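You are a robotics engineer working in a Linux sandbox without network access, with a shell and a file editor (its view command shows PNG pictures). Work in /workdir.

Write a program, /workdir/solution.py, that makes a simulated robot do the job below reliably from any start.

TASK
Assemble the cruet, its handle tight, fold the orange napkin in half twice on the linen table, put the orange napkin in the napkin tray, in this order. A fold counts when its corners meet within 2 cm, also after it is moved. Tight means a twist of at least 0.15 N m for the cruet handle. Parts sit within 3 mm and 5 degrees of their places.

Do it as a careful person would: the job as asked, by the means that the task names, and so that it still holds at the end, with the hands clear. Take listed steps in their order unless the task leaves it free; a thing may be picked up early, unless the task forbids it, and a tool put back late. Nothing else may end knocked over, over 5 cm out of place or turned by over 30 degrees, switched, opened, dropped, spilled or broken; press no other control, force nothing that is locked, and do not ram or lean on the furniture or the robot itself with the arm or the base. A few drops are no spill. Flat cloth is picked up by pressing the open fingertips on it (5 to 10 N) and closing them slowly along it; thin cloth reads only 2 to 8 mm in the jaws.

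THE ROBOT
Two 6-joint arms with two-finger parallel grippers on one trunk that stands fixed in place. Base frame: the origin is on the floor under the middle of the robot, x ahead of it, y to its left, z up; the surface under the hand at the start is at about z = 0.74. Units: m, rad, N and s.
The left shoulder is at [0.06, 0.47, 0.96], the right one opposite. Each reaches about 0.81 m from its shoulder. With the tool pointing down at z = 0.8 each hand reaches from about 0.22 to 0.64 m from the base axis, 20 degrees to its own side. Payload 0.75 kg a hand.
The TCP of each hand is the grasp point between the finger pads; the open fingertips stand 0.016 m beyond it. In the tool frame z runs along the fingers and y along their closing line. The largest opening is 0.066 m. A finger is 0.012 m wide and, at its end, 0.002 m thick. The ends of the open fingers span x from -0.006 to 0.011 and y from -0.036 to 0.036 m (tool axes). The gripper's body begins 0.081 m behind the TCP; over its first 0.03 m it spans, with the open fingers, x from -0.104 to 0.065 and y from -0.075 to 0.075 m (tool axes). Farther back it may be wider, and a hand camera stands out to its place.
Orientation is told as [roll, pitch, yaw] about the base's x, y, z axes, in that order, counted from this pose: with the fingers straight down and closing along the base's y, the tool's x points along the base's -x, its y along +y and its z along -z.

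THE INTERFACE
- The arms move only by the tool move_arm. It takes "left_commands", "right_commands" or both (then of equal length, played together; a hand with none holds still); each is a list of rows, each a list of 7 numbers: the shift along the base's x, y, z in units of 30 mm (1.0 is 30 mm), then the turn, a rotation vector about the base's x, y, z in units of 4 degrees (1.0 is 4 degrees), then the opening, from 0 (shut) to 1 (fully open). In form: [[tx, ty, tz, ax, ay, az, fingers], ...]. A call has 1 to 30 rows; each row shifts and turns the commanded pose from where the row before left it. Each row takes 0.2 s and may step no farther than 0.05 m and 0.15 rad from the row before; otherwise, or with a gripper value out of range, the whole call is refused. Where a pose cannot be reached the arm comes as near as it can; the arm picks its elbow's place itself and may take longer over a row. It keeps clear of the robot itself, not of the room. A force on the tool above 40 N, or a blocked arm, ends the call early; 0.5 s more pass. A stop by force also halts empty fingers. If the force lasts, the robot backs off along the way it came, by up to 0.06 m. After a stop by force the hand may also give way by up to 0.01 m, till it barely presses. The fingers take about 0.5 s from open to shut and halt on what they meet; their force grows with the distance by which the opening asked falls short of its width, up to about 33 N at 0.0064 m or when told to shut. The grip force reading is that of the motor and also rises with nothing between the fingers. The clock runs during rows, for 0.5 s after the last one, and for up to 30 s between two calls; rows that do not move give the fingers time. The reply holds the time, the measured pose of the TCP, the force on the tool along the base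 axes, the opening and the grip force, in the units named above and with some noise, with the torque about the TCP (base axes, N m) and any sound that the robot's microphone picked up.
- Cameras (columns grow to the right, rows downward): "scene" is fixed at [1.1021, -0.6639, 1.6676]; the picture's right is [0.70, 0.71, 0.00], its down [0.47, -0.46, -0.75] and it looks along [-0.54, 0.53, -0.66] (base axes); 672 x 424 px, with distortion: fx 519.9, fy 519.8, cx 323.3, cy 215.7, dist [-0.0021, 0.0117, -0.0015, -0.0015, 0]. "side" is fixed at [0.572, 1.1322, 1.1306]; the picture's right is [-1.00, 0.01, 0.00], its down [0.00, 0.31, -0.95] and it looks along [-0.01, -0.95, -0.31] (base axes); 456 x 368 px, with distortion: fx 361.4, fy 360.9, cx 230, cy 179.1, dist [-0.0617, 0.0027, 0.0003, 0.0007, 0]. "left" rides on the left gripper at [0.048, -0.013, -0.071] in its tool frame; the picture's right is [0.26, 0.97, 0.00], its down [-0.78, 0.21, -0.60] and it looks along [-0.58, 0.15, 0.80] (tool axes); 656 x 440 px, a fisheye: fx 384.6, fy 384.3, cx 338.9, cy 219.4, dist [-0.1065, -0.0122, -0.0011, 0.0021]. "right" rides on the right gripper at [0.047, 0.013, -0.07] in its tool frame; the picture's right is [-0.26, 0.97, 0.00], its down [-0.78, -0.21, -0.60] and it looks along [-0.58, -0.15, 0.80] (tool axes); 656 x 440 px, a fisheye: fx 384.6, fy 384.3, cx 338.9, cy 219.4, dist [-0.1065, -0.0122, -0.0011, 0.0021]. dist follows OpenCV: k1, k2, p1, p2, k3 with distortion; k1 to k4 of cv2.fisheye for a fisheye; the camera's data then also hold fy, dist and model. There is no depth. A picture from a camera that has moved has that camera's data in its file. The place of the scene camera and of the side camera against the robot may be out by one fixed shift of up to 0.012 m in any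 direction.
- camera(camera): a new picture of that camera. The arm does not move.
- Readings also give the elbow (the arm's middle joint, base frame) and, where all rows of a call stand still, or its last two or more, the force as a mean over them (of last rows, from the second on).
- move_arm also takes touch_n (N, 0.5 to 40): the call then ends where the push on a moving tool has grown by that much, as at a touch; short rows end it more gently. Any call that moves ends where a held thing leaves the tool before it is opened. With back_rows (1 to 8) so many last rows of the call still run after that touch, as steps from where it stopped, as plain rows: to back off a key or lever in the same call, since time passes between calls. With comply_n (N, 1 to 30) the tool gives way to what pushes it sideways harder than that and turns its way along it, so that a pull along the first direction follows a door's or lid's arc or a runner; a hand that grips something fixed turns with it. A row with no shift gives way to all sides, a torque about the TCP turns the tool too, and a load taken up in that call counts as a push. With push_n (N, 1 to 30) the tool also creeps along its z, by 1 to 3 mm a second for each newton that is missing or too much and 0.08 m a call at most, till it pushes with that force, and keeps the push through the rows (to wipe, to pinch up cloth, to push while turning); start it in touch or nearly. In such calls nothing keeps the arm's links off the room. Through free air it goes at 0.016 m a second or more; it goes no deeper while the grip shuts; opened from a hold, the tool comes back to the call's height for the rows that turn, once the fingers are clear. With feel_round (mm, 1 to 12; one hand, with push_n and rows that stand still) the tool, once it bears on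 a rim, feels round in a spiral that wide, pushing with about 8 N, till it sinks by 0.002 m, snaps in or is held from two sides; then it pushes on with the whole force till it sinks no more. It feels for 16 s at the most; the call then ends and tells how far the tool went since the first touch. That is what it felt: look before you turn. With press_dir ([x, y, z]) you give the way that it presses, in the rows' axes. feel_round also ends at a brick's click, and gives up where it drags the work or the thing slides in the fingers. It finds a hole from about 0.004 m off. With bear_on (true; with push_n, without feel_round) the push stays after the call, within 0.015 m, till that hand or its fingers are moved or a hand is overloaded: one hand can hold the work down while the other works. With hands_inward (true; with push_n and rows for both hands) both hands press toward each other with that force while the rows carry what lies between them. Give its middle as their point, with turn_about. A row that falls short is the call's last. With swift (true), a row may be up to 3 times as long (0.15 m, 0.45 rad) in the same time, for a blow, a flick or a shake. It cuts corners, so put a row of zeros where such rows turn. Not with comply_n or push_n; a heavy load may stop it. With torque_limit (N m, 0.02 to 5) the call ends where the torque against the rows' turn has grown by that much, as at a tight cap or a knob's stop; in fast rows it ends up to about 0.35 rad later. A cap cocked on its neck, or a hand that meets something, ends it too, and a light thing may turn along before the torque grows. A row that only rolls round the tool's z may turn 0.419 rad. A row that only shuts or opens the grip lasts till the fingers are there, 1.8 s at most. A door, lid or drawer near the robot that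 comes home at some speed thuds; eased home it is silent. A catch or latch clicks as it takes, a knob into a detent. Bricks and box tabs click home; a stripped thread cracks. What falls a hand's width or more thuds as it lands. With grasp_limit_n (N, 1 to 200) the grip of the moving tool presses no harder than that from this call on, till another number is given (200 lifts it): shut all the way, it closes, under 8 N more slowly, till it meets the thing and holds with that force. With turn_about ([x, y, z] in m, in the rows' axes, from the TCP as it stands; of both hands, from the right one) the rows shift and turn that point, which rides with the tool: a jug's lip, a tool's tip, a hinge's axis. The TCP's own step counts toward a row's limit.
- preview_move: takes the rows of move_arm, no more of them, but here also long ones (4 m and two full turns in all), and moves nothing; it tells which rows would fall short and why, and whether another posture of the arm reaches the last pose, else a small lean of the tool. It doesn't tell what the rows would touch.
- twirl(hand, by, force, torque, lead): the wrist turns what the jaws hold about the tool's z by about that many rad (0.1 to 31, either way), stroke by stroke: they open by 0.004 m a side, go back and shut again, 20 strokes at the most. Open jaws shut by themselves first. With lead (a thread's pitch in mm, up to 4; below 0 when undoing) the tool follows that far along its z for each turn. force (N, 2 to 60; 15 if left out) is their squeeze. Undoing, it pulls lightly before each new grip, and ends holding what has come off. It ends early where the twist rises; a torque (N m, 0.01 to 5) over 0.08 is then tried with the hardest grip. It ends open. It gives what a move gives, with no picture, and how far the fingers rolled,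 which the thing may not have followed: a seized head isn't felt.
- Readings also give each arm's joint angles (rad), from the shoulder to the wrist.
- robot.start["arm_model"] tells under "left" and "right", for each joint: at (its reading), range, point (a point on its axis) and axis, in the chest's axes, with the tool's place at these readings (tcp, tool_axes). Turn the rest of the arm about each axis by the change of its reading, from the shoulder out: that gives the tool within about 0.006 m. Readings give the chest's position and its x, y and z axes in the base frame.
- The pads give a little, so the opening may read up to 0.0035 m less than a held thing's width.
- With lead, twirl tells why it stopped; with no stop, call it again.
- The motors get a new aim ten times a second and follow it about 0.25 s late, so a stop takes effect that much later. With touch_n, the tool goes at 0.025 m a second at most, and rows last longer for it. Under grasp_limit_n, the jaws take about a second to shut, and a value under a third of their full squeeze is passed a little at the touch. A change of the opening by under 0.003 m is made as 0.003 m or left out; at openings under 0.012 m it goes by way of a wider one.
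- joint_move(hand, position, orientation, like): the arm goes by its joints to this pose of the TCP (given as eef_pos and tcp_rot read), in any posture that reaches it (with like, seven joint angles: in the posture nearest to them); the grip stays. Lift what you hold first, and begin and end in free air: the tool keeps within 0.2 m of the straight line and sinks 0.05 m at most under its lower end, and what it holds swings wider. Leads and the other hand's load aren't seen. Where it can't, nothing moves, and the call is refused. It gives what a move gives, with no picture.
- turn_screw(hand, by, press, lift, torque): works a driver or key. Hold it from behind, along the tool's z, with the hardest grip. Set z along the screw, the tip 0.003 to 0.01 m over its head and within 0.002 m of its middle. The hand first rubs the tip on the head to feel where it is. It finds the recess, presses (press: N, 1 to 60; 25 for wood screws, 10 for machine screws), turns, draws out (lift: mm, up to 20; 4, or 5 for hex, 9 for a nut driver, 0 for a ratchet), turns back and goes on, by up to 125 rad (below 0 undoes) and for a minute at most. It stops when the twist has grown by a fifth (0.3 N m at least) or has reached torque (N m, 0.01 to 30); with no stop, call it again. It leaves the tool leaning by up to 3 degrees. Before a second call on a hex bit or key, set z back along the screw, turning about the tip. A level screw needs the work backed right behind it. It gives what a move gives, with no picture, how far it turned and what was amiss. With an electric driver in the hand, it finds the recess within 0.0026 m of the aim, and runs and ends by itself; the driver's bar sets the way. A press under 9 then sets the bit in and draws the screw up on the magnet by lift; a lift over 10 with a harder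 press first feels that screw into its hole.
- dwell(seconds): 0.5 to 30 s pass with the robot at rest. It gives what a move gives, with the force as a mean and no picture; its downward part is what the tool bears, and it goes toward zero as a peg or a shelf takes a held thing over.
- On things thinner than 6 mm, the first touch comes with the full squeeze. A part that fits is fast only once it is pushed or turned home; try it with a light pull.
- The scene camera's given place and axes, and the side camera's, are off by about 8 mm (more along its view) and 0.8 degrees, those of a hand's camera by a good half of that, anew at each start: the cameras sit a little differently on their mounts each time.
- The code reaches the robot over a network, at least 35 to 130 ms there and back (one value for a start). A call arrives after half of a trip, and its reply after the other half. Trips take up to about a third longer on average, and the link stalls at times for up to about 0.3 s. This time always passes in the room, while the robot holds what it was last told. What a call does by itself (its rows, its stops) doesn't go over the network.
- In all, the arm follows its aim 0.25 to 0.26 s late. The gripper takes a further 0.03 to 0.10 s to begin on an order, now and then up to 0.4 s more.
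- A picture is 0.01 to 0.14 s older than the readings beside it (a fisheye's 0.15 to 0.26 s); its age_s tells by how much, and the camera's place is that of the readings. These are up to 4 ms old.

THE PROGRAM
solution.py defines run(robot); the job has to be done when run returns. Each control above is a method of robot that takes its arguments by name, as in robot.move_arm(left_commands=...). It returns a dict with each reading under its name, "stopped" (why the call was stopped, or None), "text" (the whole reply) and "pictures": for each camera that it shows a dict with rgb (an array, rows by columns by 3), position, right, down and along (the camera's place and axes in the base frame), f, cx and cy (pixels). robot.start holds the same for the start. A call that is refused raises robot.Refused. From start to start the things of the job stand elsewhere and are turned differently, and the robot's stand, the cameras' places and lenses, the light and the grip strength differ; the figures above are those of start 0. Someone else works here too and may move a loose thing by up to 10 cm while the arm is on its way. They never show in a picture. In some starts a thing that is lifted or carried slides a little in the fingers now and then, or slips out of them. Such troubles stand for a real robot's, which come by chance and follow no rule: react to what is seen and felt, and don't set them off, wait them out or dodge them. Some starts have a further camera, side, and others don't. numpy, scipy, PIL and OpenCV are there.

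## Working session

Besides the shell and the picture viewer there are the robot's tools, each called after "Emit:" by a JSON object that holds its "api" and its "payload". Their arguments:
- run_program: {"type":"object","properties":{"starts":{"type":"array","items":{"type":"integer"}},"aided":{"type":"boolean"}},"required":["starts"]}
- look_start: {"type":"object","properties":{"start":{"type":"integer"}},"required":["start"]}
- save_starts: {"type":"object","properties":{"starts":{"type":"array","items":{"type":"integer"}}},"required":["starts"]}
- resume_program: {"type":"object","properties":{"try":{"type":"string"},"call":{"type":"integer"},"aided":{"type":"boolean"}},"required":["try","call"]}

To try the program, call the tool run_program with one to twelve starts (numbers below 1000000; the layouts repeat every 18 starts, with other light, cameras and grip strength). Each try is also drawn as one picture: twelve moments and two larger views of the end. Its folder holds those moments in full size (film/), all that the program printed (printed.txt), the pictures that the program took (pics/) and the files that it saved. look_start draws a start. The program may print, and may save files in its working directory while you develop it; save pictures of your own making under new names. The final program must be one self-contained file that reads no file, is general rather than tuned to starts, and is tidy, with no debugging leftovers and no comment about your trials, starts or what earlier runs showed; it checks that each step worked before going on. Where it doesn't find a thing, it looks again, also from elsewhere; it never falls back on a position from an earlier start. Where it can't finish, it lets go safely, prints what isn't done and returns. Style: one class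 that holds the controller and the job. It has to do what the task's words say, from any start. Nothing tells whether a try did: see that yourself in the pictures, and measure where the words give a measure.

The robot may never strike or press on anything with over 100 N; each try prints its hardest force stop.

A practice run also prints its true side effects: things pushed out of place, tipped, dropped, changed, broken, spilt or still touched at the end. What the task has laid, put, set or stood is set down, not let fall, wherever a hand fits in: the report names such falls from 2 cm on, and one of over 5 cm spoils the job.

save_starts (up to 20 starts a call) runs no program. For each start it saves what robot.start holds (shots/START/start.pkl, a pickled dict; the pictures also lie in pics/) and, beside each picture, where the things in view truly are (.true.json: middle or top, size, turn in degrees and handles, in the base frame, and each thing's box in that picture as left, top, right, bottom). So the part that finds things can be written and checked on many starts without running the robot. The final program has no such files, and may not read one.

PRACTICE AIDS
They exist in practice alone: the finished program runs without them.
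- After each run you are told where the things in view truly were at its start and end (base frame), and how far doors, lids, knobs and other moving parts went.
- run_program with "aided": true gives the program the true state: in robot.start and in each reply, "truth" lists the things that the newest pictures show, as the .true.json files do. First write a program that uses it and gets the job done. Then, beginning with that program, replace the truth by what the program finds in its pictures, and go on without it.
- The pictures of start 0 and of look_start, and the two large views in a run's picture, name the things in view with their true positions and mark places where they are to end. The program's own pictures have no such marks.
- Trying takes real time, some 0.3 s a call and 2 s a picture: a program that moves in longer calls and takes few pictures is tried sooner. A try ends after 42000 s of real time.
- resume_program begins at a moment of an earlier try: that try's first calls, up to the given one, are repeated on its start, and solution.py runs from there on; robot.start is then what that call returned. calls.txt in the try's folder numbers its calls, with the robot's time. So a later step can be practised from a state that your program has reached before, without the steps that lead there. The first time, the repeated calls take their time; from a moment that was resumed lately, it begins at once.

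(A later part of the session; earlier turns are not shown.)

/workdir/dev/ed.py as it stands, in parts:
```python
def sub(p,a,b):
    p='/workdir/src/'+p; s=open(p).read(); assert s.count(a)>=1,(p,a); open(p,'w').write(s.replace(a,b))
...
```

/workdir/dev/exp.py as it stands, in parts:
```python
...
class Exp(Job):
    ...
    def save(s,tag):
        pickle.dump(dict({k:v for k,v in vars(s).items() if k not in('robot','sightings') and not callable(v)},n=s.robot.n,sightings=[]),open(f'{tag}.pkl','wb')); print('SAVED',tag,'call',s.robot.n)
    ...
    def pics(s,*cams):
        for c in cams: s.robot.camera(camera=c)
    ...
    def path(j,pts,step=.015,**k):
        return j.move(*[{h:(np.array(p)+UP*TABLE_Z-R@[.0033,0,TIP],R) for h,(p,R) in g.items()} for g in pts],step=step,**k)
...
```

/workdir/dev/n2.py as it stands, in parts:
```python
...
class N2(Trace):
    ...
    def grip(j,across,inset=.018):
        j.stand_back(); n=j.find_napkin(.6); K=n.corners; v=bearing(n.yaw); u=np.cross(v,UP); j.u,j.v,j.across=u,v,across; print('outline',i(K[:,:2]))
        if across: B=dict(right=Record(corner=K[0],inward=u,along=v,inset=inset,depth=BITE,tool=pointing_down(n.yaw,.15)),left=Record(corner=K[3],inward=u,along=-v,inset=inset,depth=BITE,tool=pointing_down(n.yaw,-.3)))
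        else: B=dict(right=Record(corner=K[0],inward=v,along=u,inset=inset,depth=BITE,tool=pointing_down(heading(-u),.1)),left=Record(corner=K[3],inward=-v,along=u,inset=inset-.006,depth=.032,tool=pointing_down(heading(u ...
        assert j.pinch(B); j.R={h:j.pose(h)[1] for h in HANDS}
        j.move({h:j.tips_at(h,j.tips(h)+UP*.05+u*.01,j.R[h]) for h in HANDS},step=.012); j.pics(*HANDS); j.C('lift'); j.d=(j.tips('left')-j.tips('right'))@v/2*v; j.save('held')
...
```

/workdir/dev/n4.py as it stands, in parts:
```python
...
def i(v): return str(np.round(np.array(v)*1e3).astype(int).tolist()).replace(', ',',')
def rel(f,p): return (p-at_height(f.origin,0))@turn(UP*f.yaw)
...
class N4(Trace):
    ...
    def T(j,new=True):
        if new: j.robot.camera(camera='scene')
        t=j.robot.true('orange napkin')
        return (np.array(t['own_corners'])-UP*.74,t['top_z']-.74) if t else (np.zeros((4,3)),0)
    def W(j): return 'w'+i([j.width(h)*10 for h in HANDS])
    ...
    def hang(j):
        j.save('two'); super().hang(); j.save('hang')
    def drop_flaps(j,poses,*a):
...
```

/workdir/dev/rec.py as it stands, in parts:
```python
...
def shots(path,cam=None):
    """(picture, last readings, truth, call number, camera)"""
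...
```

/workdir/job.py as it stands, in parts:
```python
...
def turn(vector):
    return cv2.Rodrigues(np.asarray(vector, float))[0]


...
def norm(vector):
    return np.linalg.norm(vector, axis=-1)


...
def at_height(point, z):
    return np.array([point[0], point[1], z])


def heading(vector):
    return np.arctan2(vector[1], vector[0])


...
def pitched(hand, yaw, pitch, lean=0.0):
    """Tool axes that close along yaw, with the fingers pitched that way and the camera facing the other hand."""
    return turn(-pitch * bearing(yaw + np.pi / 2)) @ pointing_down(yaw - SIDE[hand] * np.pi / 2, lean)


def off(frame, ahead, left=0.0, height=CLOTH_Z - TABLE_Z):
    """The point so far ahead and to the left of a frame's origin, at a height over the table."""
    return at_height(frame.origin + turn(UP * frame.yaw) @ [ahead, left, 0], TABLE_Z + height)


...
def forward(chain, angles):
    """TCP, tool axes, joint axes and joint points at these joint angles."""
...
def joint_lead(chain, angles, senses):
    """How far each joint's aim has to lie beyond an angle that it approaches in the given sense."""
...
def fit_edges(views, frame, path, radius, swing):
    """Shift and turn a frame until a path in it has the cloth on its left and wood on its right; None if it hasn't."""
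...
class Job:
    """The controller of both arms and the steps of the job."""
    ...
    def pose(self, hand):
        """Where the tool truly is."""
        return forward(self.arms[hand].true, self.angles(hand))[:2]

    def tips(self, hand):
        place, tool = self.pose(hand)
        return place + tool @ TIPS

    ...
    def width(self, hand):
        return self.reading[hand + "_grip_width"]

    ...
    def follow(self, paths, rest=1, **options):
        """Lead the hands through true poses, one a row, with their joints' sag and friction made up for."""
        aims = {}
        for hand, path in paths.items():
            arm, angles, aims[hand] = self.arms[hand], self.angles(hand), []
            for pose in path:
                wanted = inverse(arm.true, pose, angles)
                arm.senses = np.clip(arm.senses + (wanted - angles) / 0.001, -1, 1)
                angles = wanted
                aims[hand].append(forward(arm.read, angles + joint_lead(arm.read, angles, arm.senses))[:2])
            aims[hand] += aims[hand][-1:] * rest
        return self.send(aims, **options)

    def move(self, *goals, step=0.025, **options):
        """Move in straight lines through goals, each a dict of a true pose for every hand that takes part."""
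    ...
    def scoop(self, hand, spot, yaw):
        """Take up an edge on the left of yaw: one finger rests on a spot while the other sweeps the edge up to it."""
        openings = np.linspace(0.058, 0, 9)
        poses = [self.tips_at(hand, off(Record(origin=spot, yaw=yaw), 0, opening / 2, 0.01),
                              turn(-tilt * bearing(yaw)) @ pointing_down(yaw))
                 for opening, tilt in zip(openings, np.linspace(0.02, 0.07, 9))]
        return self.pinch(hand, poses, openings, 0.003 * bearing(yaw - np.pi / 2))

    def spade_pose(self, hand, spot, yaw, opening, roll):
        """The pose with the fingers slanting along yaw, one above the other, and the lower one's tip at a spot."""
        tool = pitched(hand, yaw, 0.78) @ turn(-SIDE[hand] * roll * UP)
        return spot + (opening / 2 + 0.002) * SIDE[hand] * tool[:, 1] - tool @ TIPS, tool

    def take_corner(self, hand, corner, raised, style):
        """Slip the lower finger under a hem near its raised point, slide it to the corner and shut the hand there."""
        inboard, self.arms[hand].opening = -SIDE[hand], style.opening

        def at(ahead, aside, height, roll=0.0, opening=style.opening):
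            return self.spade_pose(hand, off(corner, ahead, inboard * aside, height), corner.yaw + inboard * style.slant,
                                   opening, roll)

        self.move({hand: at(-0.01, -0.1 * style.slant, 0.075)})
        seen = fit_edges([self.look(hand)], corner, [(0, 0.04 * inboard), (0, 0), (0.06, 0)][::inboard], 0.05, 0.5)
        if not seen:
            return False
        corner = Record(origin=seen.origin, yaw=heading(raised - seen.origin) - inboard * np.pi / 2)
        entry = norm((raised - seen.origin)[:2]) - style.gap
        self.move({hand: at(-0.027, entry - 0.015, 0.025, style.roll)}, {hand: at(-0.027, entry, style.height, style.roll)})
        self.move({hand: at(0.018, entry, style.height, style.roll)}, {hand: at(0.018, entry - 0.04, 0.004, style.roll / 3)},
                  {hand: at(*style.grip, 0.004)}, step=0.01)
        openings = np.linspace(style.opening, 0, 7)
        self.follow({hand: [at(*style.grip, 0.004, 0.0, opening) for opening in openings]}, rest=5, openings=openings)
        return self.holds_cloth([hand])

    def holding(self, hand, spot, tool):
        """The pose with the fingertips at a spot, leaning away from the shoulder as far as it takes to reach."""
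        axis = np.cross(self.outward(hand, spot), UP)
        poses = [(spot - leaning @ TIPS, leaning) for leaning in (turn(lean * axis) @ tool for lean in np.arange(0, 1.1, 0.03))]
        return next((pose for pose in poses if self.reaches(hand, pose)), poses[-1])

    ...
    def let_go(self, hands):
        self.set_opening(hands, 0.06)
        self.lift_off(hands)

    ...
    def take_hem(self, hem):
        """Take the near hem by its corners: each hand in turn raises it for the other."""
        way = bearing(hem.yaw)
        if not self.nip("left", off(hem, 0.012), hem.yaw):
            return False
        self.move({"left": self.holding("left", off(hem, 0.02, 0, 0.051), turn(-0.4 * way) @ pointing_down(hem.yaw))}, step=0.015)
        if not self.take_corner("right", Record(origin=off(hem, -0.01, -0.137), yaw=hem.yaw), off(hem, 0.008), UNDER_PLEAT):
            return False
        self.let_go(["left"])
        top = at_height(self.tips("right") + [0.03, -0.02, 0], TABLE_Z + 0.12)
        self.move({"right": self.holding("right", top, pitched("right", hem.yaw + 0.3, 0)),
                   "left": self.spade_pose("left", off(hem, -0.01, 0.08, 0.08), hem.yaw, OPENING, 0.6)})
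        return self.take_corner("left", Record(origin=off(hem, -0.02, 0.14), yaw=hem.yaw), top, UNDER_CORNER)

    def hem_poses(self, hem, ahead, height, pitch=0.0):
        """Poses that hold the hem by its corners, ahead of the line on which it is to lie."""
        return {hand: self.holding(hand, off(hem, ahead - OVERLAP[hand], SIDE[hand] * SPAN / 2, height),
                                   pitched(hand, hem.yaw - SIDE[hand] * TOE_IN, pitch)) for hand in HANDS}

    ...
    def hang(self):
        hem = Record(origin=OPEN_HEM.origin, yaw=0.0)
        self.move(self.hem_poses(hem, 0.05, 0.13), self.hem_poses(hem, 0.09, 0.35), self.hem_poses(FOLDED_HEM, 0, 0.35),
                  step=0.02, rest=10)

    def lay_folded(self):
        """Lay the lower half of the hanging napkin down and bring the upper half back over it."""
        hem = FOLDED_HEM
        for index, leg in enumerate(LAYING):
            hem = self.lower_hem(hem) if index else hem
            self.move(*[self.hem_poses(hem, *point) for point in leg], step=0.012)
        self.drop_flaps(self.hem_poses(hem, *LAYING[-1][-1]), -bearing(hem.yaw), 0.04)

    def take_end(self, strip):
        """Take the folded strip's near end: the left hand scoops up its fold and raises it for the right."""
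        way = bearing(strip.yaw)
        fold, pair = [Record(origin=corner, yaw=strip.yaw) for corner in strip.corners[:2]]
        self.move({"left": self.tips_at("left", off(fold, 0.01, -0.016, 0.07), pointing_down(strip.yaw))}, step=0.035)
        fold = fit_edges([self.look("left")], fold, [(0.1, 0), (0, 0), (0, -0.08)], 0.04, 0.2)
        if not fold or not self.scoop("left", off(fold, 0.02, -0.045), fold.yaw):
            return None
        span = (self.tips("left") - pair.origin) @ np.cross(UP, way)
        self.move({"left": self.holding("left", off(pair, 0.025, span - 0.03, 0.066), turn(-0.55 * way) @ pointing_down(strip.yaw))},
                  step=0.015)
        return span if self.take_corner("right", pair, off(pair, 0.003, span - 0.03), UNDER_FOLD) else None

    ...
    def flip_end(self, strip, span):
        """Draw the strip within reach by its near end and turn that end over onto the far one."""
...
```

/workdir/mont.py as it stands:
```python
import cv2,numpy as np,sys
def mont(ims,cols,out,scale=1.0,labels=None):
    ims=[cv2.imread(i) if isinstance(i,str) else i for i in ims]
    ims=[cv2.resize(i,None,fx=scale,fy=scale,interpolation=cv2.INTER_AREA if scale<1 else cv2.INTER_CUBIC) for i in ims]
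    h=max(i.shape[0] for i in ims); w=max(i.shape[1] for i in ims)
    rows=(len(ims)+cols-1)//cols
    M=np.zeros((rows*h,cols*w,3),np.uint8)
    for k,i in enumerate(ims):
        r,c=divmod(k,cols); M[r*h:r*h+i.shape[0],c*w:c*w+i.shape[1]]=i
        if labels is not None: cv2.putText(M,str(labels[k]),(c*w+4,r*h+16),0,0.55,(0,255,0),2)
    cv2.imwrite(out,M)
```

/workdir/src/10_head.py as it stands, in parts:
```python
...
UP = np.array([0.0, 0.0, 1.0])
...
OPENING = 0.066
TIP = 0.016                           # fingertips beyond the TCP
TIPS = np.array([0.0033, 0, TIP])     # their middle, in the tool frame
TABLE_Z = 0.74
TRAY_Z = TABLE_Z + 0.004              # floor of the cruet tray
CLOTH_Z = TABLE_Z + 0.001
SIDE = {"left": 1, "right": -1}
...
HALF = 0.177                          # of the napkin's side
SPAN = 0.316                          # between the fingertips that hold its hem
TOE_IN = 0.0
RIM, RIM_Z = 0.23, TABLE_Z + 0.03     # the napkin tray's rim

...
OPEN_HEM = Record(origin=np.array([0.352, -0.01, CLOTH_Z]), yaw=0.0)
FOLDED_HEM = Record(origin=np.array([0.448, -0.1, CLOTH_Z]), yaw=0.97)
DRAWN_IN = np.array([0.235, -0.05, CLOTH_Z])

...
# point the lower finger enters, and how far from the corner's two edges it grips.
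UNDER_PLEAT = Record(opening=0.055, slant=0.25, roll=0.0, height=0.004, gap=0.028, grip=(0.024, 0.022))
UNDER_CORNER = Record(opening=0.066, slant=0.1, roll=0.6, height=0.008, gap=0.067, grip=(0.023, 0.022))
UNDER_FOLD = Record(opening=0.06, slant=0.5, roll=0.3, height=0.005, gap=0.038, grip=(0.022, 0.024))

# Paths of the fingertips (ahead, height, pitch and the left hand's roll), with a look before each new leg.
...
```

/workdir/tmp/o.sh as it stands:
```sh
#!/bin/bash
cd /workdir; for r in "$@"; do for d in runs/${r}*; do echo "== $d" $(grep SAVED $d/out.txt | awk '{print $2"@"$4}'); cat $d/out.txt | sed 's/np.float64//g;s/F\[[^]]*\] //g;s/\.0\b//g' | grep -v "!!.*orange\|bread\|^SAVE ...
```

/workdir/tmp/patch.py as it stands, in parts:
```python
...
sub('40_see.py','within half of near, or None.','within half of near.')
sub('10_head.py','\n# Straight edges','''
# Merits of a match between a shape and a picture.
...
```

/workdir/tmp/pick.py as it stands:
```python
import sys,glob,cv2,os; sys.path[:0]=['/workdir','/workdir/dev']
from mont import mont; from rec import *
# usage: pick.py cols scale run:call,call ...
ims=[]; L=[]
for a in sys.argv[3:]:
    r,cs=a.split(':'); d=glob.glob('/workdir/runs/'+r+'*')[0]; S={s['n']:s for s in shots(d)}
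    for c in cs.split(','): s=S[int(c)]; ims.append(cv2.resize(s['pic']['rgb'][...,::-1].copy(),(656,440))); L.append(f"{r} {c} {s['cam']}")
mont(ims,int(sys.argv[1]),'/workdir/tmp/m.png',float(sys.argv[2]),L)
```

```bash
cd /workdir && tmp/o.sh 093 099_start1 099_start6; cat dev/dry.py | head -40; cat dev/tr.py | head -60
```

```text
== runs/093_start0 take@44 two@66 hang@68 fold1@81 held2@100 fold2@115
[29] found [[268,176],[276,-176],[624,-172],[620,176]] size [366,354] yaw 0 fill 0.96 err [5,3,5,5]
[44] found [[334,162],[352,-192],[698,-172],[656,178]] size [358,358] yaw 0.04 fill 0.95 err [5,1,5,3]
[50] pinch w[18,154]
[53] fit 0.75 moved [-6,-4] -150 true 1[5,2]
[56] corner True w[18,18] r 1[8,-2,-18]
[62] fit 1.02 moved [1,16] 50 true 0[3,-1]
[65] corner True w[18,18] l 0[12,2,-20]
[72] fit 0.69 moved [1,-7] -15 true 3[1,-2] 2[1,-1]
[76] fit 0.60 moved [0,2] 0 true 3[2,-4] 2[1,-3]
[78] drop w[16,18] l 0[5,3,-24] at[32,159,15] r 1[12,0,-19] at[32,-158,13]
[81] ## fold1 0-3[6,-4] 1-2[7,5] z [5,2,1,1] gap 9 top 14
[85] found [[408,142],[314,-2],[600,-204],[714,-78]] size [385,195] yaw -0.63 fill 0.87 err [3,1]
[87] fit 1.03 moved [-2,2] 50 true
[93] pinch w[82,403]
[96] fit 0.60 moved [0,-13] 75 true 0[1,11] 3[0,3]
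[99] corner True w[82,19] r 0[11,-3,-34] 3[27,5,-31]
[104] fit 1.18 moved [13,15] 42 true 1[-4,9] 2[1,2]
[108] fit 1.06 moved [-1,-1] -6 true 1[-3,9] 2[2,1]
[111] drop w[502,19] r 0[6,-5,-36] 3[25,-9,-36] at[-33,27,17]
[115] ## fold2 3-2[-1,-12] 0-2[11,11] 1-2[-4,8] z [1,1,1,1] gap 25 top 33
[119] found [[344,102],[294,-64],[454,-136],[526,28]] size [210,187] yaw -0.38 fill 0.9 err [4]
== runs/099_start1 survey@25 take@44 two@68 hang@70 fold1@83 held2@103 fold2@120
[29] found [[256,156],[230,-194],[576,-218],[602,124]] size [361,353] yaw -0.09 fill 0.97 err [5,2,7,7]
[44] found [[344,162],[340,-190],[662,-208],[692,136]] size [354,357] yaw -0.06 fill 0.95 err [4,5,7,7]
[50] pinch w[61,150]
[53] fit 0.75 moved [-10,-2] -175 true 1[3,-1]
[57] corner True w[17,17] r 1[12,1,-30]
[63] fit 1.00 moved [0,15] 25 true 0[5,2]
[67] corner True w[14,17] l 0[20,4,-23]
[74] fit 0.69 moved [-4,-15] 60 true 3[1,-4] 2[-2,-2]
[78] fit 0.62 moved [-1,-1] 0 true 3[5,-3] 2[-2,-2]
[80] drop w[14,17] l 0[10,2,-27] at[19,159,14] r 1[15,2,-31] at[29,-159,13]
[83] ## fold1 0-3[-11,-4] 1-2[-2,1] z [6,1,1,1] gap 13 top 15
[87] found [[394,112],[304,-36],[606,-208],[708,-74]] size [377,189] yaw -0.54 fill 0.89 err [7,5]
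[89] fit 0.92 moved [-3,8] 0 true
[95] pinch w[92,394]
[98] fit 0.57 moved [32,-9] 100 true 0[-29,1]
[102] corner True w[82,31] r 
[107] fit 1.19 moved [-12,-28] -28 true 1[0,-1] 2[1,1]
[111] fit 1.20 moved [7,3] 108 true 1[0,-2] 2[1,0]
[113] drop w[27,27] l  at[-41,129,26]
[116] drop w[598,27] r 0[32,3,-19] 3[25,-2,-9] at[-34,29,18]
[120] ## fold2 3-2[24,-5] 0-2[27,-17] 1-2[-1,-1] z [1,1,0,2] gap 32 top 22
[124] found [[330,50],[276,-108],[446,-182],[510,-24]] size [211,194] yaw -0.39 fill 0.9 err [5]
== runs/099_start6 survey@25 take@45
[29] found [[326,154],[352,-202],[702,-170],[674,172]] size [366,358] yaw 0.05 fill 0.95 err [2,3,4,1]
[45] found [[346,160],[356,-196],[704,-174],[680,162]] size [362,358] yaw 0.01 fill 0.94 err [4,2,3,9]
[52] pinch w[18,151]
[55] fit 0.76 moved [-5,-10] -125 true 1[0,5]
[59] corner False w[17,0] r 
the napkin's corners could not be taken up
"""offline kinematic check"""
from n4 import *
BOX=np.array([(x,y,z) for x in (-.104,-.07,-.035,0,.035,.065) for y in np.linspace(-.075,.075,7) for z in(-.081,-.111) if abs(x)<.04 or abs(y)<.03]+[(0,0,z) for z in(.016,-.02,-.05)])
class Dry(N4):
    def __init__(j,state='080*/ahead'):
        vars(j).update(pickle.load(open(glob.glob('/workdir/runs/'+state+'.pkl')[0],'rb'))); j.robot=Record(n=0)
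        for h in HANDS: j.arms[h].true=j.arms[h].read; j.arms[h].ranges=np.array([[-3.054,3.054],[-1.815,1.2217],[.035,3.107],[-3.054,3.054],[-1.83,2.199],[-3.054,3.054]])
        j.q={h:j.arms[h].read.rest.copy() for h in HANDS}; j.quiet=True; j.tag=''; j.stand_back(); j.quiet=False
    def angles(j,h): return j.q[h]
    def follow(j,paths,**k):
        S={h:[] for h in paths}; gap=9
        for r in range(max(map(len,paths.values()))):
            for h,p in paths.items():
                a=j.arms[h]; q=j.q[h]=inverse(a.true,p[r],j.q[h]); B=p[r][0]+BOX@p[r][1].T; m=np.minimum(q-a.ranges[:,0],a.ranges[:,1]-q)
                tray=np.linalg.norm(np.maximum(0,np.abs(B-[.445,.32,.74])-[.118,.118,.03]),axis=1).min(); cr=np.hypot(np.maximum(0,np.linalg.norm(B[:,:2]-[.489,-.324],axis=1)-.077),np.maximum(0,B[:,2]-.83)).min()
                S[h].append((q[4],m.min(),m.argmin(),norm(overreach(a.true,p[r],.98)),B[:,0].min(),B[:-3,2].min()-.74,tray,cr))
            A,B=[j.pose(h)[0]+BOX@j.pose(h)[1].T for h in HANDS]; gap=min(gap,np.linalg.norm(A[:,None]-B,axis=2).min())
        if not j.quiet:
            for h,s in S.items():
                s=np.array(s); print(f'{j.tag:8s}{h[0]} q5 {s[:,0].min():5.2f} lim {s[:,1].min():5.2f}(j{int(s[s[:,1].argmin(),2])}) over {s[:,3].max()*1e3:3.0f} x {s[:,4].min()*1e3:3.0f} z {s[:,5].min()*1e3:3.0f} tray {s[:,6].min()*1e3:3.0f} cruet {s[:,7].min()*1e3:3.0f} gap {gap*1e3:3.0f}',j.q[h][3:].round(1))
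"""Exp with a trace of the job's steps (out.txt) and of true movements of things"""
from exp import *
import job,traceback,time
FULL=dict(column='cruet column',handle='cruet handle',mustard='mustard pot',oregano='oregano pot',pepper='pepper pot',salt='salt pot',stand='cruet stand')
def mm(v): return '('+' '.join(f'{x*1000:.1f}' for x in v)+')'
def short(x):
    if isinstance(x,(bool,np.bool_,str,int)) or x is None: return str(x)[:70]
    if isinstance(x,(float,np.floating)): return f'{x:.3f}'
    if isinstance(x,np.ndarray) and x.shape==(3,): return mm(x)
    if isinstance(x,Record) and hasattr(x,'support'): return f'fit{mm(x.place)} s{x.support:.2f} n{x.count} c{getattr(x,"colour",0):.2f}'
    return ''
class Trace(Exp):
    last={}; depth=0
    def rel(s,n):
        a,b=s.robot.true(FULL[n]),s.robot.true(FULL['stand'])
        if not(a and b): return ''
        f=lambda t:at_height(t['centre'],t['foot_top_z'][0])
        return f"true{mm(f(a)-f(b)-turn(UP*np.radians(b['yaw']+90))@PARTS[n].seat)} tilt{a['tilt']}"
    def watch(s):
        for t in s.robot.truth or []:
            if 'centre' in t:
                c=np.array(t['centre']); o=s.last.get(t['name'])
                if o is None or norm(c-o[0])>.012 or abs(t.get('tilt',0)-o[1])>4:
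                    if o is not None and (t['name'] not in s.busy or abs(t.get('tilt',0)-o[1])>4): print(f'  !! [{s.robot.n}]',t['name'],mm(o[0]),'->',mm(c),t.get('yaw'),'tilt',t.get('tilt'))
                    s.last[t['name']]=c,t.get('tilt',0)
    busy=()
    def play(s,*a,**k):
        r=super().play(*a,**k)
        extra=[x for x in s.reading['text'].split('\n') if not x.startswith(('left_','right_','chest','t:','left joints allow','right joints allow','stop'))]
        if r or extra: print(f'  ** [{s.robot.n}]',(r or '')[:110],*extra)
        s.watch(); return r
    def look(s,c):
        v=super().look(c); s.watch(); return v
    def search_part(s,*a):
        s.lastfit=super().search_part(*a); return s.lastfit
def traced(name,extra=None,save=False):
    def f(s,*a,**k):
        n0=s.robot.n
        if save: s.save(f'{name}{n0}')
        if name=='insert': s.busy=(FULL[a[0]],)
        r=getattr(super(Trace,s),name)(*a,**k)
        if name=='sits': s.busy=()
        print(f'[{n0}-{s.robot.n}]',name,*filter(None,map(short,a)),'->',short(r),extra(s,*a) if extra else ''); return r
    setattr(Trace,name,f)
traced('pick',lambda s,n:f'w{s.width("right")} {short(s.lastfit)}'); traced('insert',lambda s,n:mm(s.held_pose()[0]-s.seat(n))); traced('put_back'); traced('wiggle'); traced('take_stock')
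traced('sight_held',lambda s,v,n:f'held{mm(s.held[0])} pitch{np.degrees(s.held[1][0,2]):.1f} seen{mm(s.held_pose()[0]-s.seat(n))} {s.rel(n)}')
traced('sits',lambda s,n:f'seen{mm(s.places[n]-s.seat(n))} {s.rel(n)}')
traced('twist'); traced('tighten',lambda s:(s.look('right') and 0,s.rel('handle'),[(t['centre'],t['yaw']) for t in map(s.robot.true,('cruet handle','cruet stand')) if t]),save=True)
traced('fit_part',save=True)
```

```bash
cd /workdir
python3 - <<'E'
import sys,glob; sys.path[:0]=['/workdir','/workdir/dev']
from rec import *
for d in sorted(glob.glob('runs/093*')+glob.glob('runs/099*')):
    print(d,[(s['n'],s['cam'][0]) for s in shots(d) if s['n']>45])
E
cat dev/rec.py | head -60
```

```text
runs/093_start0 [(53, 'r'), (57, 's'), (62, 'l'), (66, 's'), (70, 's'), (71, 'l'), (72, 'r'), (74, 's'), (75, 'l'), (76, 'r'), (78, 's'), (81, 's'), (83, 's'), (84, 'l'), (85, 'r'), (87, 'l'), (96, 'r'), (100, 's'), (102, 's'), (103, 'l'), (104, 'r'), (106, 's'), (107, 'l'), (108, 'r'), (111, 's'), (115, 's'), (117, 's'), (118, 'l'), (119, 'r')]
runs/099_start1 [(53, 'r'), (56, 'r'), (58, 's'), (63, 'l'), (66, 'l'), (68, 's'), (72, 's'), (73, 'l'), (74, 'r'), (76, 's'), (77, 'l'), (78, 'r'), (80, 's'), (83, 's'), (85, 's'), (86, 'l'), (87, 'r'), (89, 'l'), (98, 'r'), (101, 'r'), (103, 's'), (105, 's'), (106, 'l'), (107, 'r'), (109, 's'), (110, 'l'), (111, 'r'), (113, 's'), (116, 's'), (120, 's'), (122, 's'), (123, 'l'), (124, 'r')]
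runs/099_start2 [(46, 'r'), (54, 'r'), (57, 'r'), (59, 's'), (64, 'l'), (67, 'l'), (69, 's'), (73, 's'), (74, 'l'), (75, 'r'), (77, 's'), (78, 'l'), (79, 'r'), (81, 's'), (84, 's'), (86, 's'), (87, 'l'), (88, 'r'), (90, 'l'), (101, 'r'), (104, 'r'), (106, 's'), (108, 's'), (109, 'l'), (110, 'r'), (112, 's'), (113, 'l'), (114, 'r'), (116, 's'), (119, 's'), (123, 's'), (125, 's'), (126, 'l'), (127, 'r')]
runs/099_start4 [(46, 'l'), (47, 'r'), (58, 'r'), (61, 'r'), (63, 's'), (68, 'l'), (71, 'l'), (73, 's'), (77, 's'), (78, 'l'), (79, 'r'), (81, 's'), (82, 'l'), (83, 'r'), (85, 's'), (88, 's'), (90, 's'), (91, 'l'), (92, 'r'), (94, 'l'), (105, 'r'), (108, 'r'), (110, 's')]
runs/099_start6 [(55, 'r'), (58, 'r'), (60, 's')]
"""dev-only recorder around robot"""
import pickle, time, numpy as np
class Rec:
    def __init__(s,robot):
        s._r=robot; s.start=robot.start; s.Refused=robot.Refused; s.f=open('log.pkl','wb'); s.n=0
        s.truth=robot.start.get('truth'); s._d(('start',{},robot.start))
    def _d(s,x):
        pickle.dump(x,s.f); s.f.flush()
    def note(s,k,v=None): s._d(('note',{'k':k},v))
    def true(s,name):
        for t in s.truth or []:
            if t['name']==name and 'centre' in t: return t
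    def __getattr__(s,name):
        fn=getattr(s._r,name)
        def call(**kw):
            r=fn(**kw); s.n+=1
            if r.get('truth'): s.truth=r['truth']
            q={k:v for k,v in r.items() if k!='arm_model'}; q['n']=s.n
            if q.get('pictures'):
                import cv2
                q['pictures']={c:dict(p,rgb=cv2.imencode('.png',p['rgb'])[1]) for c,p in q['pictures'].items()}
            s._d((name,kw,q)); return r
        return call
def load(path):
    import cv2,glob,os
    if isinstance(path,int): path=glob.glob(f'/workdir/runs/{path:03d}_*')[0]
    out=[]
    with open(os.path.join(path,'log.pkl'),'rb') as f:
        while True:
            try: x=pickle.load(f)
            except Exception: break
            if x[0]!='note':
                for p in (x[2].get('pictures') or {}).values():
                    if p['rgb'].ndim<3: p['rgb']=cv2.imdecode(p['rgb'],1)
            out.append(x)
    return out
def shots(path,cam=None):
    """(picture, last readings, truth, call number, camera)"""
    last=None; out=[]
    for name,kw,r in load(path):
        if name=='note': continue
        if 't' in r and 'right_eef_pos' in r: last=r
        for c,p in (r.get('pictures') or {}).items():
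            if cam is None or c==cam: out.append(dict(pic=p,read=last,truth=r.get('truth'),n=r.get('n',0),cam=c))
    return out
```

```bash
cd /workdir && python3 tmp/pick.py 3 0.6 099_start1:56,66,101 099_start4:61,108 099_start2:104; python3 - <<'E'
import sys,glob; sys.path[:0]=['/workdir','/workdir/dev']
from rec import *
s=shots(glob.glob('runs/093*')[0])[-1]
print([t for t in s['truth'] if 'orange' in t['name']])
E
```

```text
[{'name': 'orange napkin', 'centre': [0.417, -0.018, 0.744], 'corners': [[0.457, -0.139, 0.741], [0.523, 0.037, 0.741], [0.375, 0.089, 0.754], [0.302, -0.069, 0.753]], 'top_z': 0.773, 'own_corners': [[0.476, -0.122, 0.741], [0.461, -0.119, 0.741], [0.462, -0.128, 0.741], [0.457, -0.139, 0.741]], 'lies_open': 0.27}]
```

View /workdir/tmp/m.png

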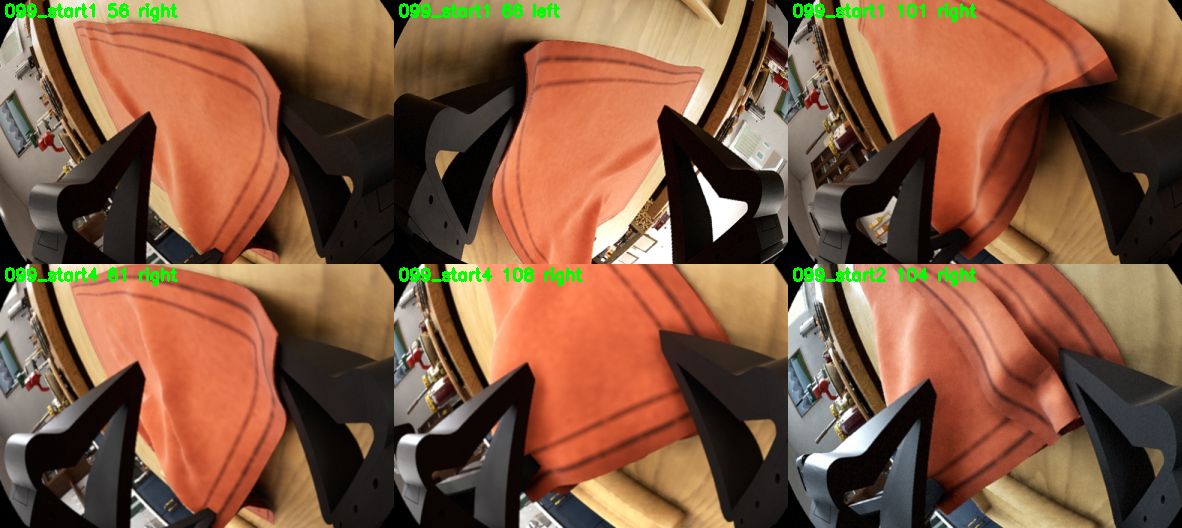

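```bash
cd /workdir && cat dev/ed.py && cat > tmp/e1.py <<'E'
import sys; sys.path[:0]=['/workdir/dev']
from ed import *
import re
sub('30_control.py','''                aims[hand].append(forward(arm.read, angles + joint_lead(arm.read, angles, arm.senses))[:2])
''','''                led = np.clip(angles + joint_lead(arm.read, angles, arm.senses), *(arm.ranges + [0.025, -0.025]).T)
                aims[hand].append(forward(arm.read, led)[:2])
''')
s=open('/workdir/src/70_napkin.py').read()
a=s.index('    def take_corner('); b=s.index('    def holding(')
s=s[:a]+'''    def slip_under(self, hand, corner, entry, style):
        """Slip the lower finger under a raised edge, so far from its corner, and slide it to where it is to grip."""
        inboard, self.arms[hand].opening = -SIDE[hand], style.opening

        def at(ahead, aside, height, roll):
            return {hand: self.spade_pose(hand, off(corner, ahead, inboard * aside, height), corner.yaw + inboard * style.slant, roll)}

        self.move(at(-0.027, entry - 0.03, 0.03, style.roll), at(-0.027, entry, style.height, style.roll))
        self.move(at(0.018, entry, style.height, style.roll), at(0.018, max(entry - 0.04, style.grip[1]), 0.004, style.roll / 3),
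                  at(*style.grip, 0.004, 0.0), step=0.01)
        return at(*style.grip, 0.004, 0.0)[hand]

    def shut_on_lower_finger(self, hand, pose):
        (place, tool), openings = pose, np.linspace(self.arms[hand].opening, 0, 7)
        self.follow({hand: [(place + (opening - openings[0]) / 2 * SIDE[hand] * tool[:, 1], tool) for opening in openings]},
                    rest=5, openings=openings)
        return self.holds_cloth([hand])

    def take_corner(self, hand, corner, raised, style):
        """Find a corner and grip it flat, by way of a raised point of its hem."""
        inboard, self.arms[hand].opening = -SIDE[hand], OPENING
        self.move({hand: self.holding(hand, off(corner, 0, -0.015 * inboard, 0.07), pitched(hand, corner.yaw, 0.25, 0.4))}, step=0.035)
        seen = fit_edges([self.look(hand)], corner, [(0, 0.04 * inboard), (0, 0), (0.06, 0)][::inboard], 0.05, 0.5)
        if not seen:
            return False
        corner = Record(origin=seen.origin, yaw=heading(raised - seen.origin) - inboard * np.pi / 2)
        return self.shut_on_lower_finger(hand, self.slip_under(hand, corner, norm((raised - seen.origin)[:2]) - style.gap, style))

'''+s[b:]
open('/workdir/src/70_napkin.py','w').write(s)
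F='70_napkin.py'
sub(F,'def spade_pose(self, hand, spot, yaw, opening, roll):','def spade_pose(self, hand, spot, yaw, roll):')
sub(F,'return spot + (opening / 2 + 0.002) * SIDE','return spot + (self.arms[hand].opening / 2 + 0.002) * SIDE')
sub(F,'off(hem, 0.02, 0, 0.051), turn(-0.4 * way)','off(hem, 0.02, 0, 0.06), turn(-0.45 * way)')
sub(F,'off(hem, -0.01, -0.137), yaw=hem.yaw)','off(hem, -0.015, -0.135), yaw=hem.yaw - 0.1)')
sub(F,'''        top = at_height(self.tips("right") + [0.03, -0.02, 0], TABLE_Z + 0.12)
        self.move({"right": self.holding("right", top, pitched("right", hem.yaw + 0.3, 0)),
                   "left": self.spade_pose("left", off(hem, -0.01, 0.08, 0.08), hem.yaw, OPENING, 0.6)})
        return self.take_corner("left", Record(origin=off(hem, -0.02, 0.14), yaw=hem.yaw), top, UNDER_CORNER)
''','''        self.move({"left": self.holding("left", off(hem, -0.02, 0.14, 0.1), pitched("left", hem.yaw, 0.25, 0.4))}, step=0.035)
        self.move({"right": self.holding("right", HOISTED, pitched("right", hem.yaw + 0.3, 0, 0.3))})
        return self.take_corner("left", Record(origin=off(hem, -0.02, 0.125), yaw=hem.yaw), HOISTED, UNDER_CORNER)
''')
sub(F,'''SIDE[hand] * SPAN / 2, height),
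                                   pitched(hand, hem.yaw - SIDE[hand] * TOE_IN, pitch))''','''SIDE[hand] * self.span / 2, height),
                                   pitched(hand, hem.yaw, pitch, 0.35))''')
sub(F,'''        hem = Record(origin=OPEN_HEM.origin, yaw=0.0)
        self.move(self.hem_poses(hem, 0.05, 0.13), self.hem_poses(hem, 0.09, 0.35), self.hem_poses(FOLDED_HEM, 0, 0.35),
                  step=0.02, rest=10)
''','''        """Part the hands until the hem holds them back, and lift the napkin over the place where it is to lie."""
        for self.span in np.arange(0.296, 0.36, 0.008):
            self.move(self.hem_poses(OPEN_HEM, 0.05, 0.13), rest=2)
            lag = self.span - norm(self.tips("left") - self.tips("right"))
            if lag > 0.005:
                break
        self.span -= lag - 0.002
        self.move(self.hem_poses(OPEN_HEM, 0.09, 0.35), self.hem_poses(FOLDED_HEM, 0, 0.35), step=0.02, rest=10)
''')
sub(F,'off(pair, 0.025, span - 0.03, 0.066)','off(pair, 0.025, span - 0.036, 0.066)')
sub(F,'off(pair, 0.003, span - 0.03)','off(pair, 0.003, span - 0.036)')
open('/workdir/src/70_napkin.py','a').write('''

    def take_spine(self, square):
        """Grip all layers flat at the middle of the second fold, which the right hand raises for the left."""
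        spine = Record(origin=square.corners[:2].mean(0), yaw=heading(square.corners[0] - square.corners[1]) - np.pi / 2)
        if not self.scoop("right", off(spine, 0.042, -0.05), spine.yaw + np.pi / 2):
            return None
        self.move({"right": self.holding("right", off(spine, 0.05, -0.05, 0.035), pitched("right", spine.yaw, 0.3, 0.3))}, step=0.01)
        held = self.shut_on_lower_finger("left", self.slip_under("left", spine, 0.0, UNDER_SPINE))
        self.let_go(["right"])
        return spine if held else None
''')
H='10_head.py'
sub(H,'''SPAN = 0.316                          # between the fingertips that hold its hem
TOE_IN = 0.0
''','')
sub(H,'DRAWN_IN = np.array([0.235, -0.05, CLOTH_Z])','DRAWN_IN = np.array([0.245, -0.06, CLOTH_Z])\nHOISTED = np.array([0.395, -0.115, TABLE_Z + 0.16])')
sub(H,'slant=0.25, roll=0.0, height=0.004, gap=0.028, grip=(0.024, 0.022)','slant=0.25, roll=0.5, height=0.002, gap=0.02, grip=(0.026, 0.024)')
sub(H,'slant=0.1, roll=0.6, height=0.008, gap=0.067, grip=(0.023, 0.022)','slant=0.1, roll=0.6, height=0.005, gap=0.078, grip=(0.025, 0.024)')
sub(H,'''roll=0.3, height=0.005, gap=0.038, grip=(0.022, 0.024))
''','''roll=0.4, height=0.003, gap=0.03, grip=(0.022, 0.024))
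UNDER_SPINE = Record(opening=0.066, slant=0.4, roll=0.3, height=0.003, grip=(0.05, 0.0))
''')
sub('30_control.py','''in the tool frame

''','''in the tool frame
        self.span = 0.0               # between the fingertips that hold the napkin's hem

''')
sub('../dev/n4.py','''    def follow(j,paths,**k):
        o=k.get('openings',[0]); h=list(paths)[0]
        if o[0]>0 and paths[h][0][1][2,2]>-.8: j.pics(h)
        return super().follow(paths,**k)
''','''    def slip_under(j,h,corner,entry,style):
        r=super().slip_under(h,corner,entry,style); j.pics(h); C=j.T(False)[0]; Q=rel(corner,C)
        print(f'[{j.robot.n}] under entry',i(entry),'tip',i(rel(corner,j.tips(h)-UP*.74-(j.width(h)/2+.002)*SIDE[h]*j.pose(h)[1][:,1])),*[f'{k}'+i(Q[k]) for k in range(4) if norm(Q[k])<.07]); return r
''')
sub('../dev/n4.py',"super().hang(); j.save('hang')","super().hang(); print('span',i(j.span),j.W()); j.save('hang')")
E
python3 tmp/e1.py && ./build.sh && cat > tmp/d1.py <<'E'
import sys; sys.path[:0]=['/workdir/dev']
from dry import *
import job
class D(Dry):
    def look(j,c): return None
    def pinch(j,h,poses,*a): j.tag='pinch'; j.move({h:(poses[0][0]+.06*UP,poses[0][1])},{h:poses[-1]}); j.tag='tent'; return True
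    def holds_cloth(j,h): return True
    def set_opening(j,*a,**k): pass
    def slip_under(j,*a): j.tag='slip'; r=Job.slip_under(j,*a); j.tag='shut'; return r
    def shut_on_lower_finger(j,*a): j.quiet=True; Job.shut_on_lower_finger(j,*a); j.quiet=False; j.tag=''; return True
    def take_corner(j,*a): j.tag='look'; return Job.take_corner(j,*a)
    def drop_flaps(j,*a): j.tag='drop'; return Job.drop_flaps(j,*a)
job.fit_edges=lambda v,f,*a:f
j=D(); P=lambda x,y:np.array([x,y,741])/1e3
w=sys.argv[1]
if '1' in w: Job.take_hem(j,OPEN_HEM); j.span=.33; j.tag='hang'; j.move(j.hem_poses(OPEN_HEM,.05,.13),j.hem_poses(OPEN_HEM,.09,.35),j.hem_poses(FOLDED_HEM,0,.35)); j.tag='lay'; Job.lay_folded(j)
if '2' in w: S=Record(yaw=-.6,corners=[P(408,142),P(314,-2),P(600,-204)]); sp=j.take_end(S); j.tag='flip'; Job.flip_end(j,S,sp)
if '3' in w: j.take_spine(Record(corners=np.array([P(354,92),P(304,-74)])))
E
python3 tmp/d1.py 1; python3 tmp/d1.py 2;  python3 tmp/d1.py 3
```

```text
def sub(p,a,b):
    p='/workdir/src/'+p; s=open(p).read(); assert s.count(a)>=1,(p,a); open(p,'w').write(s.replace(a,b))
def between(p,a,b,new):
    p='/workdir/src/'+p; s=open(p).read(); i=s.index(a); k=s.index(b,i+1) if b else len(s); open(p,'w').write(s[:i]+new+s[k:])
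pinch   l q5  1.20 lim  0.20(j1) over   0 x 228 z 107 tray 149 cruet 178 gap 140 [0.  1.2 1. ]
tent    l q5  0.72 lim  0.28(j1) over   0 x 304 z 110 tray 133 cruet 188 gap 169 [0.4 0.7 0.6]
look    r q5  0.22 lim  0.89(j2) over   0 x 216 z 126 tray 339 cruet  97 gap  68 [ 0.2  0.2 -0.9]
slip    r q5  0.19 lim  0.48(j1) over   0 x 197 z  32 tray 163 cruet 109 gap   8 [-1.2  0.8  1. ]
slip    r q5  0.64 lim  0.46(j1) over   0 x 211 z  32 tray 162 cruet 124 gap   6 [-1.5  0.6  0.7]
        l q5  0.73 lim  0.52(j1) over   0 x 310 z 120 tray 136 cruet 242 gap  64 [0.4 0.9 0.7]
        l q5  0.36 lim  0.66(j1) over   0 x 227 z 156 tray 103 cruet 270 gap  80 [ 0.2  0.4 -1. ]
        r q5  0.43 lim  0.66(j1) over   0 x 229 z  48 tray 241 cruet 118 gap 108 [ 0.3  1.1 -1.3]
look    l q5  0.27 lim  0.93(j1) over   0 x 227 z 126 tray  86 cruet 367 gap 147 [ 0.3  0.3 -1. ]
slip    l q5  0.24 lim  0.21(j1) over   0 x 209 z  38 tray  97 cruet 167 gap  31 [-0.9  1.1  0.9]
slip    l q5  0.86 lim  0.20(j1) over   0 x 233 z  38 tray  81 cruet 155 gap  17 [-1.1  0.9  0.6]
hang    l q5  0.53 lim  0.56(j1) over   0 x 203 z  45 tray  80 cruet 277 gap 132 [-0.2  1.6  0.5]
hang    r q5  0.87 lim  0.59(j4) over   0 x 321 z 200 tray 345 cruet 107 gap 132 [ 0.4  1.5 -2.2]
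lay     l q5  0.94 lim  0.63(j4) over   0 x 206 z 247 tray 188 cruet 349 gap 164 [-0.3  0.9  0.5]
lay     r q5  0.97 lim  0.25(j1) over   0 x 452 z 196 tray 337 cruet 138 gap 164 [ 0.5  1.  -2.4]
lay     l q5  0.80 lim  0.42(j1) over   0 x 216 z  69 tray 122 cruet 218 gap 169 [-0.7  1.1  0.9]
lay     r q5  0.68 lim  0.06(j1) over   0 x 512 z  65 tray 292 cruet  23 gap 169 [ 0.6  1.1 -2.5]
lay     l q5  0.84 lim  0.43(j1) over   0 x 207 z  70 tray 139 cruet 214 gap 190 [-0.5  0.8  0.9]
lay     r q5  1.18 lim  0.03(j1) over   0 x 504 z  66 tray 352 cruet   9 gap 190 [ 0.5  1.3 -2.4]
drop    l q5  0.84 lim  0.41(j1) over   0 x 196 z  71 tray 139 cruet 207 gap 190 [-0.5  0.9  0.9]
drop    r q5  1.22 lim  0.03(j1) over   0 x 494 z  66 tray 356 cruet   0 gap 190 [ 0.5  1.2 -2.4]
drop    l q5  0.92 lim  0.41(j1) over   0 x 190 z  81 tray 168 cruet 205 gap 190 [-0.5  1.1  0.8]
drop    r q5  1.19 lim  0.19(j1) over   0 x 488 z  78 tray 380 cruet   0 gap 190 [ 0.5  1.3 -2.4]
        l q5  1.09 lim  0.58(j1) over   0 x 238 z 167 tray  90 cruet 299 gap 227 [-0.   1.1  0.2]
pinch   l q5  0.98 lim  0.43(j1) over   0 x 335 z 102 tray  75 cruet 266 gap 226 [0.1 1.  0.2]
tent    l q5  0.99 lim  0.45(j1) over   0 x 338 z 104 tray  78 cruet 268 gap 224 [ 0.6  1.1 -0.2]
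look    r q5  0.65 lim  0.67(j1) over   0 x 180 z 126 tray 212 cruet 186 gap  35 [-0.5  0.6  0.6]
slip    r q5  0.74 lim  0.16(j1) over   0 x 179 z  35 tray  88 cruet 233 gap  26 [-0.9  1.2  0.7]
slip    r q5  1.03 lim  0.17(j1) over   0 x 209 z  35 tray  89 cruet 249 gap   4 [-0.9  1.   0.4]
flip    r q5  0.66 lim  0.31(j1) over   0 x 166 z  37 tray 105 cruet 230 gap  37 [ 0.2  0.7 -0.2]
flip    l q5  0.91 lim  0.49(j1) over   0 x 234 z 111 tray  87 cruet 290 gap  37 [0.6 0.9 1.6]
flip    r q5  0.70 lim  0.44(j1) over   0 x 182 z  76 tray 272 cruet  31 gap  42 [ 0.8  1.1 -0.9]
flip    l q5  0.93 lim  0.23(j1) over   0 x 244 z  98 tray  92 cruet 249 gap  42 [0.6 1.2 2.5]
flip    r q5  0.91 lim  0.43(j1) over   0 x 371 z  60 tray 287 cruet  28 gap  44 [ 0.7  0.9 -1. ]
flip    l q5  1.16 lim  0.08(j1) over   0 x 397 z  61 tray  75 cruet 233 gap  44 [0.6 1.2 2.5]
drop    l q5  1.17 lim -0.01(j1) over   6 x 408 z  61 tray  72 cruet 233 gap  44 [0.5 1.3 2.5]
drop    l q5  1.21 lim  0.06(j1) over   0 x 437 z  71 tray  66 cruet 257 gap  71 [0.6 1.3 2.5]
drop    r q5  0.91 lim  0.42(j1) over   0 x 371 z  60 tray 287 cruet  20 gap  80 [ 0.7  1.  -1. ]
drop    r q5  0.99 lim  0.41(j1) over   0 x 397 z  73 tray 302 cruet  20 gap  76 [ 0.6  1.1 -0.9]
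drop    l q5  1.33 lim  0.21(j1) over   0 x 324 z 151 tray 130 cruet 264 gap  75 [0.  1.5 1.3]
pinch   r q5  0.99 lim  0.42(j1) over   0 x 223 z 102 tray 160 cruet 161 gap 148 [-0.1  1.  -0.2]
tent    r q5  0.50 lim  0.48(j1) over   0 x 243 z  92 tray 171 cruet 154 gap 187 [-0.4  0.5  0.1]
slip    l q5  0.31 lim  0.59(j1) over   0 x 189 z  38 tray  94 cruet 291 gap   2 [-1.9  0.4  1. ]
slip    l q5  0.26 lim  0.48(j1) over   0 x 197 z  38 tray 105 cruet 238 gap   1 [-1.5  0.3  0.2]
        r q5  0.51 lim  0.64(j1) over   0 x 243 z  97 tray 207 cruet 155 gap  10 [-0.3  0.7 -0.1]
```

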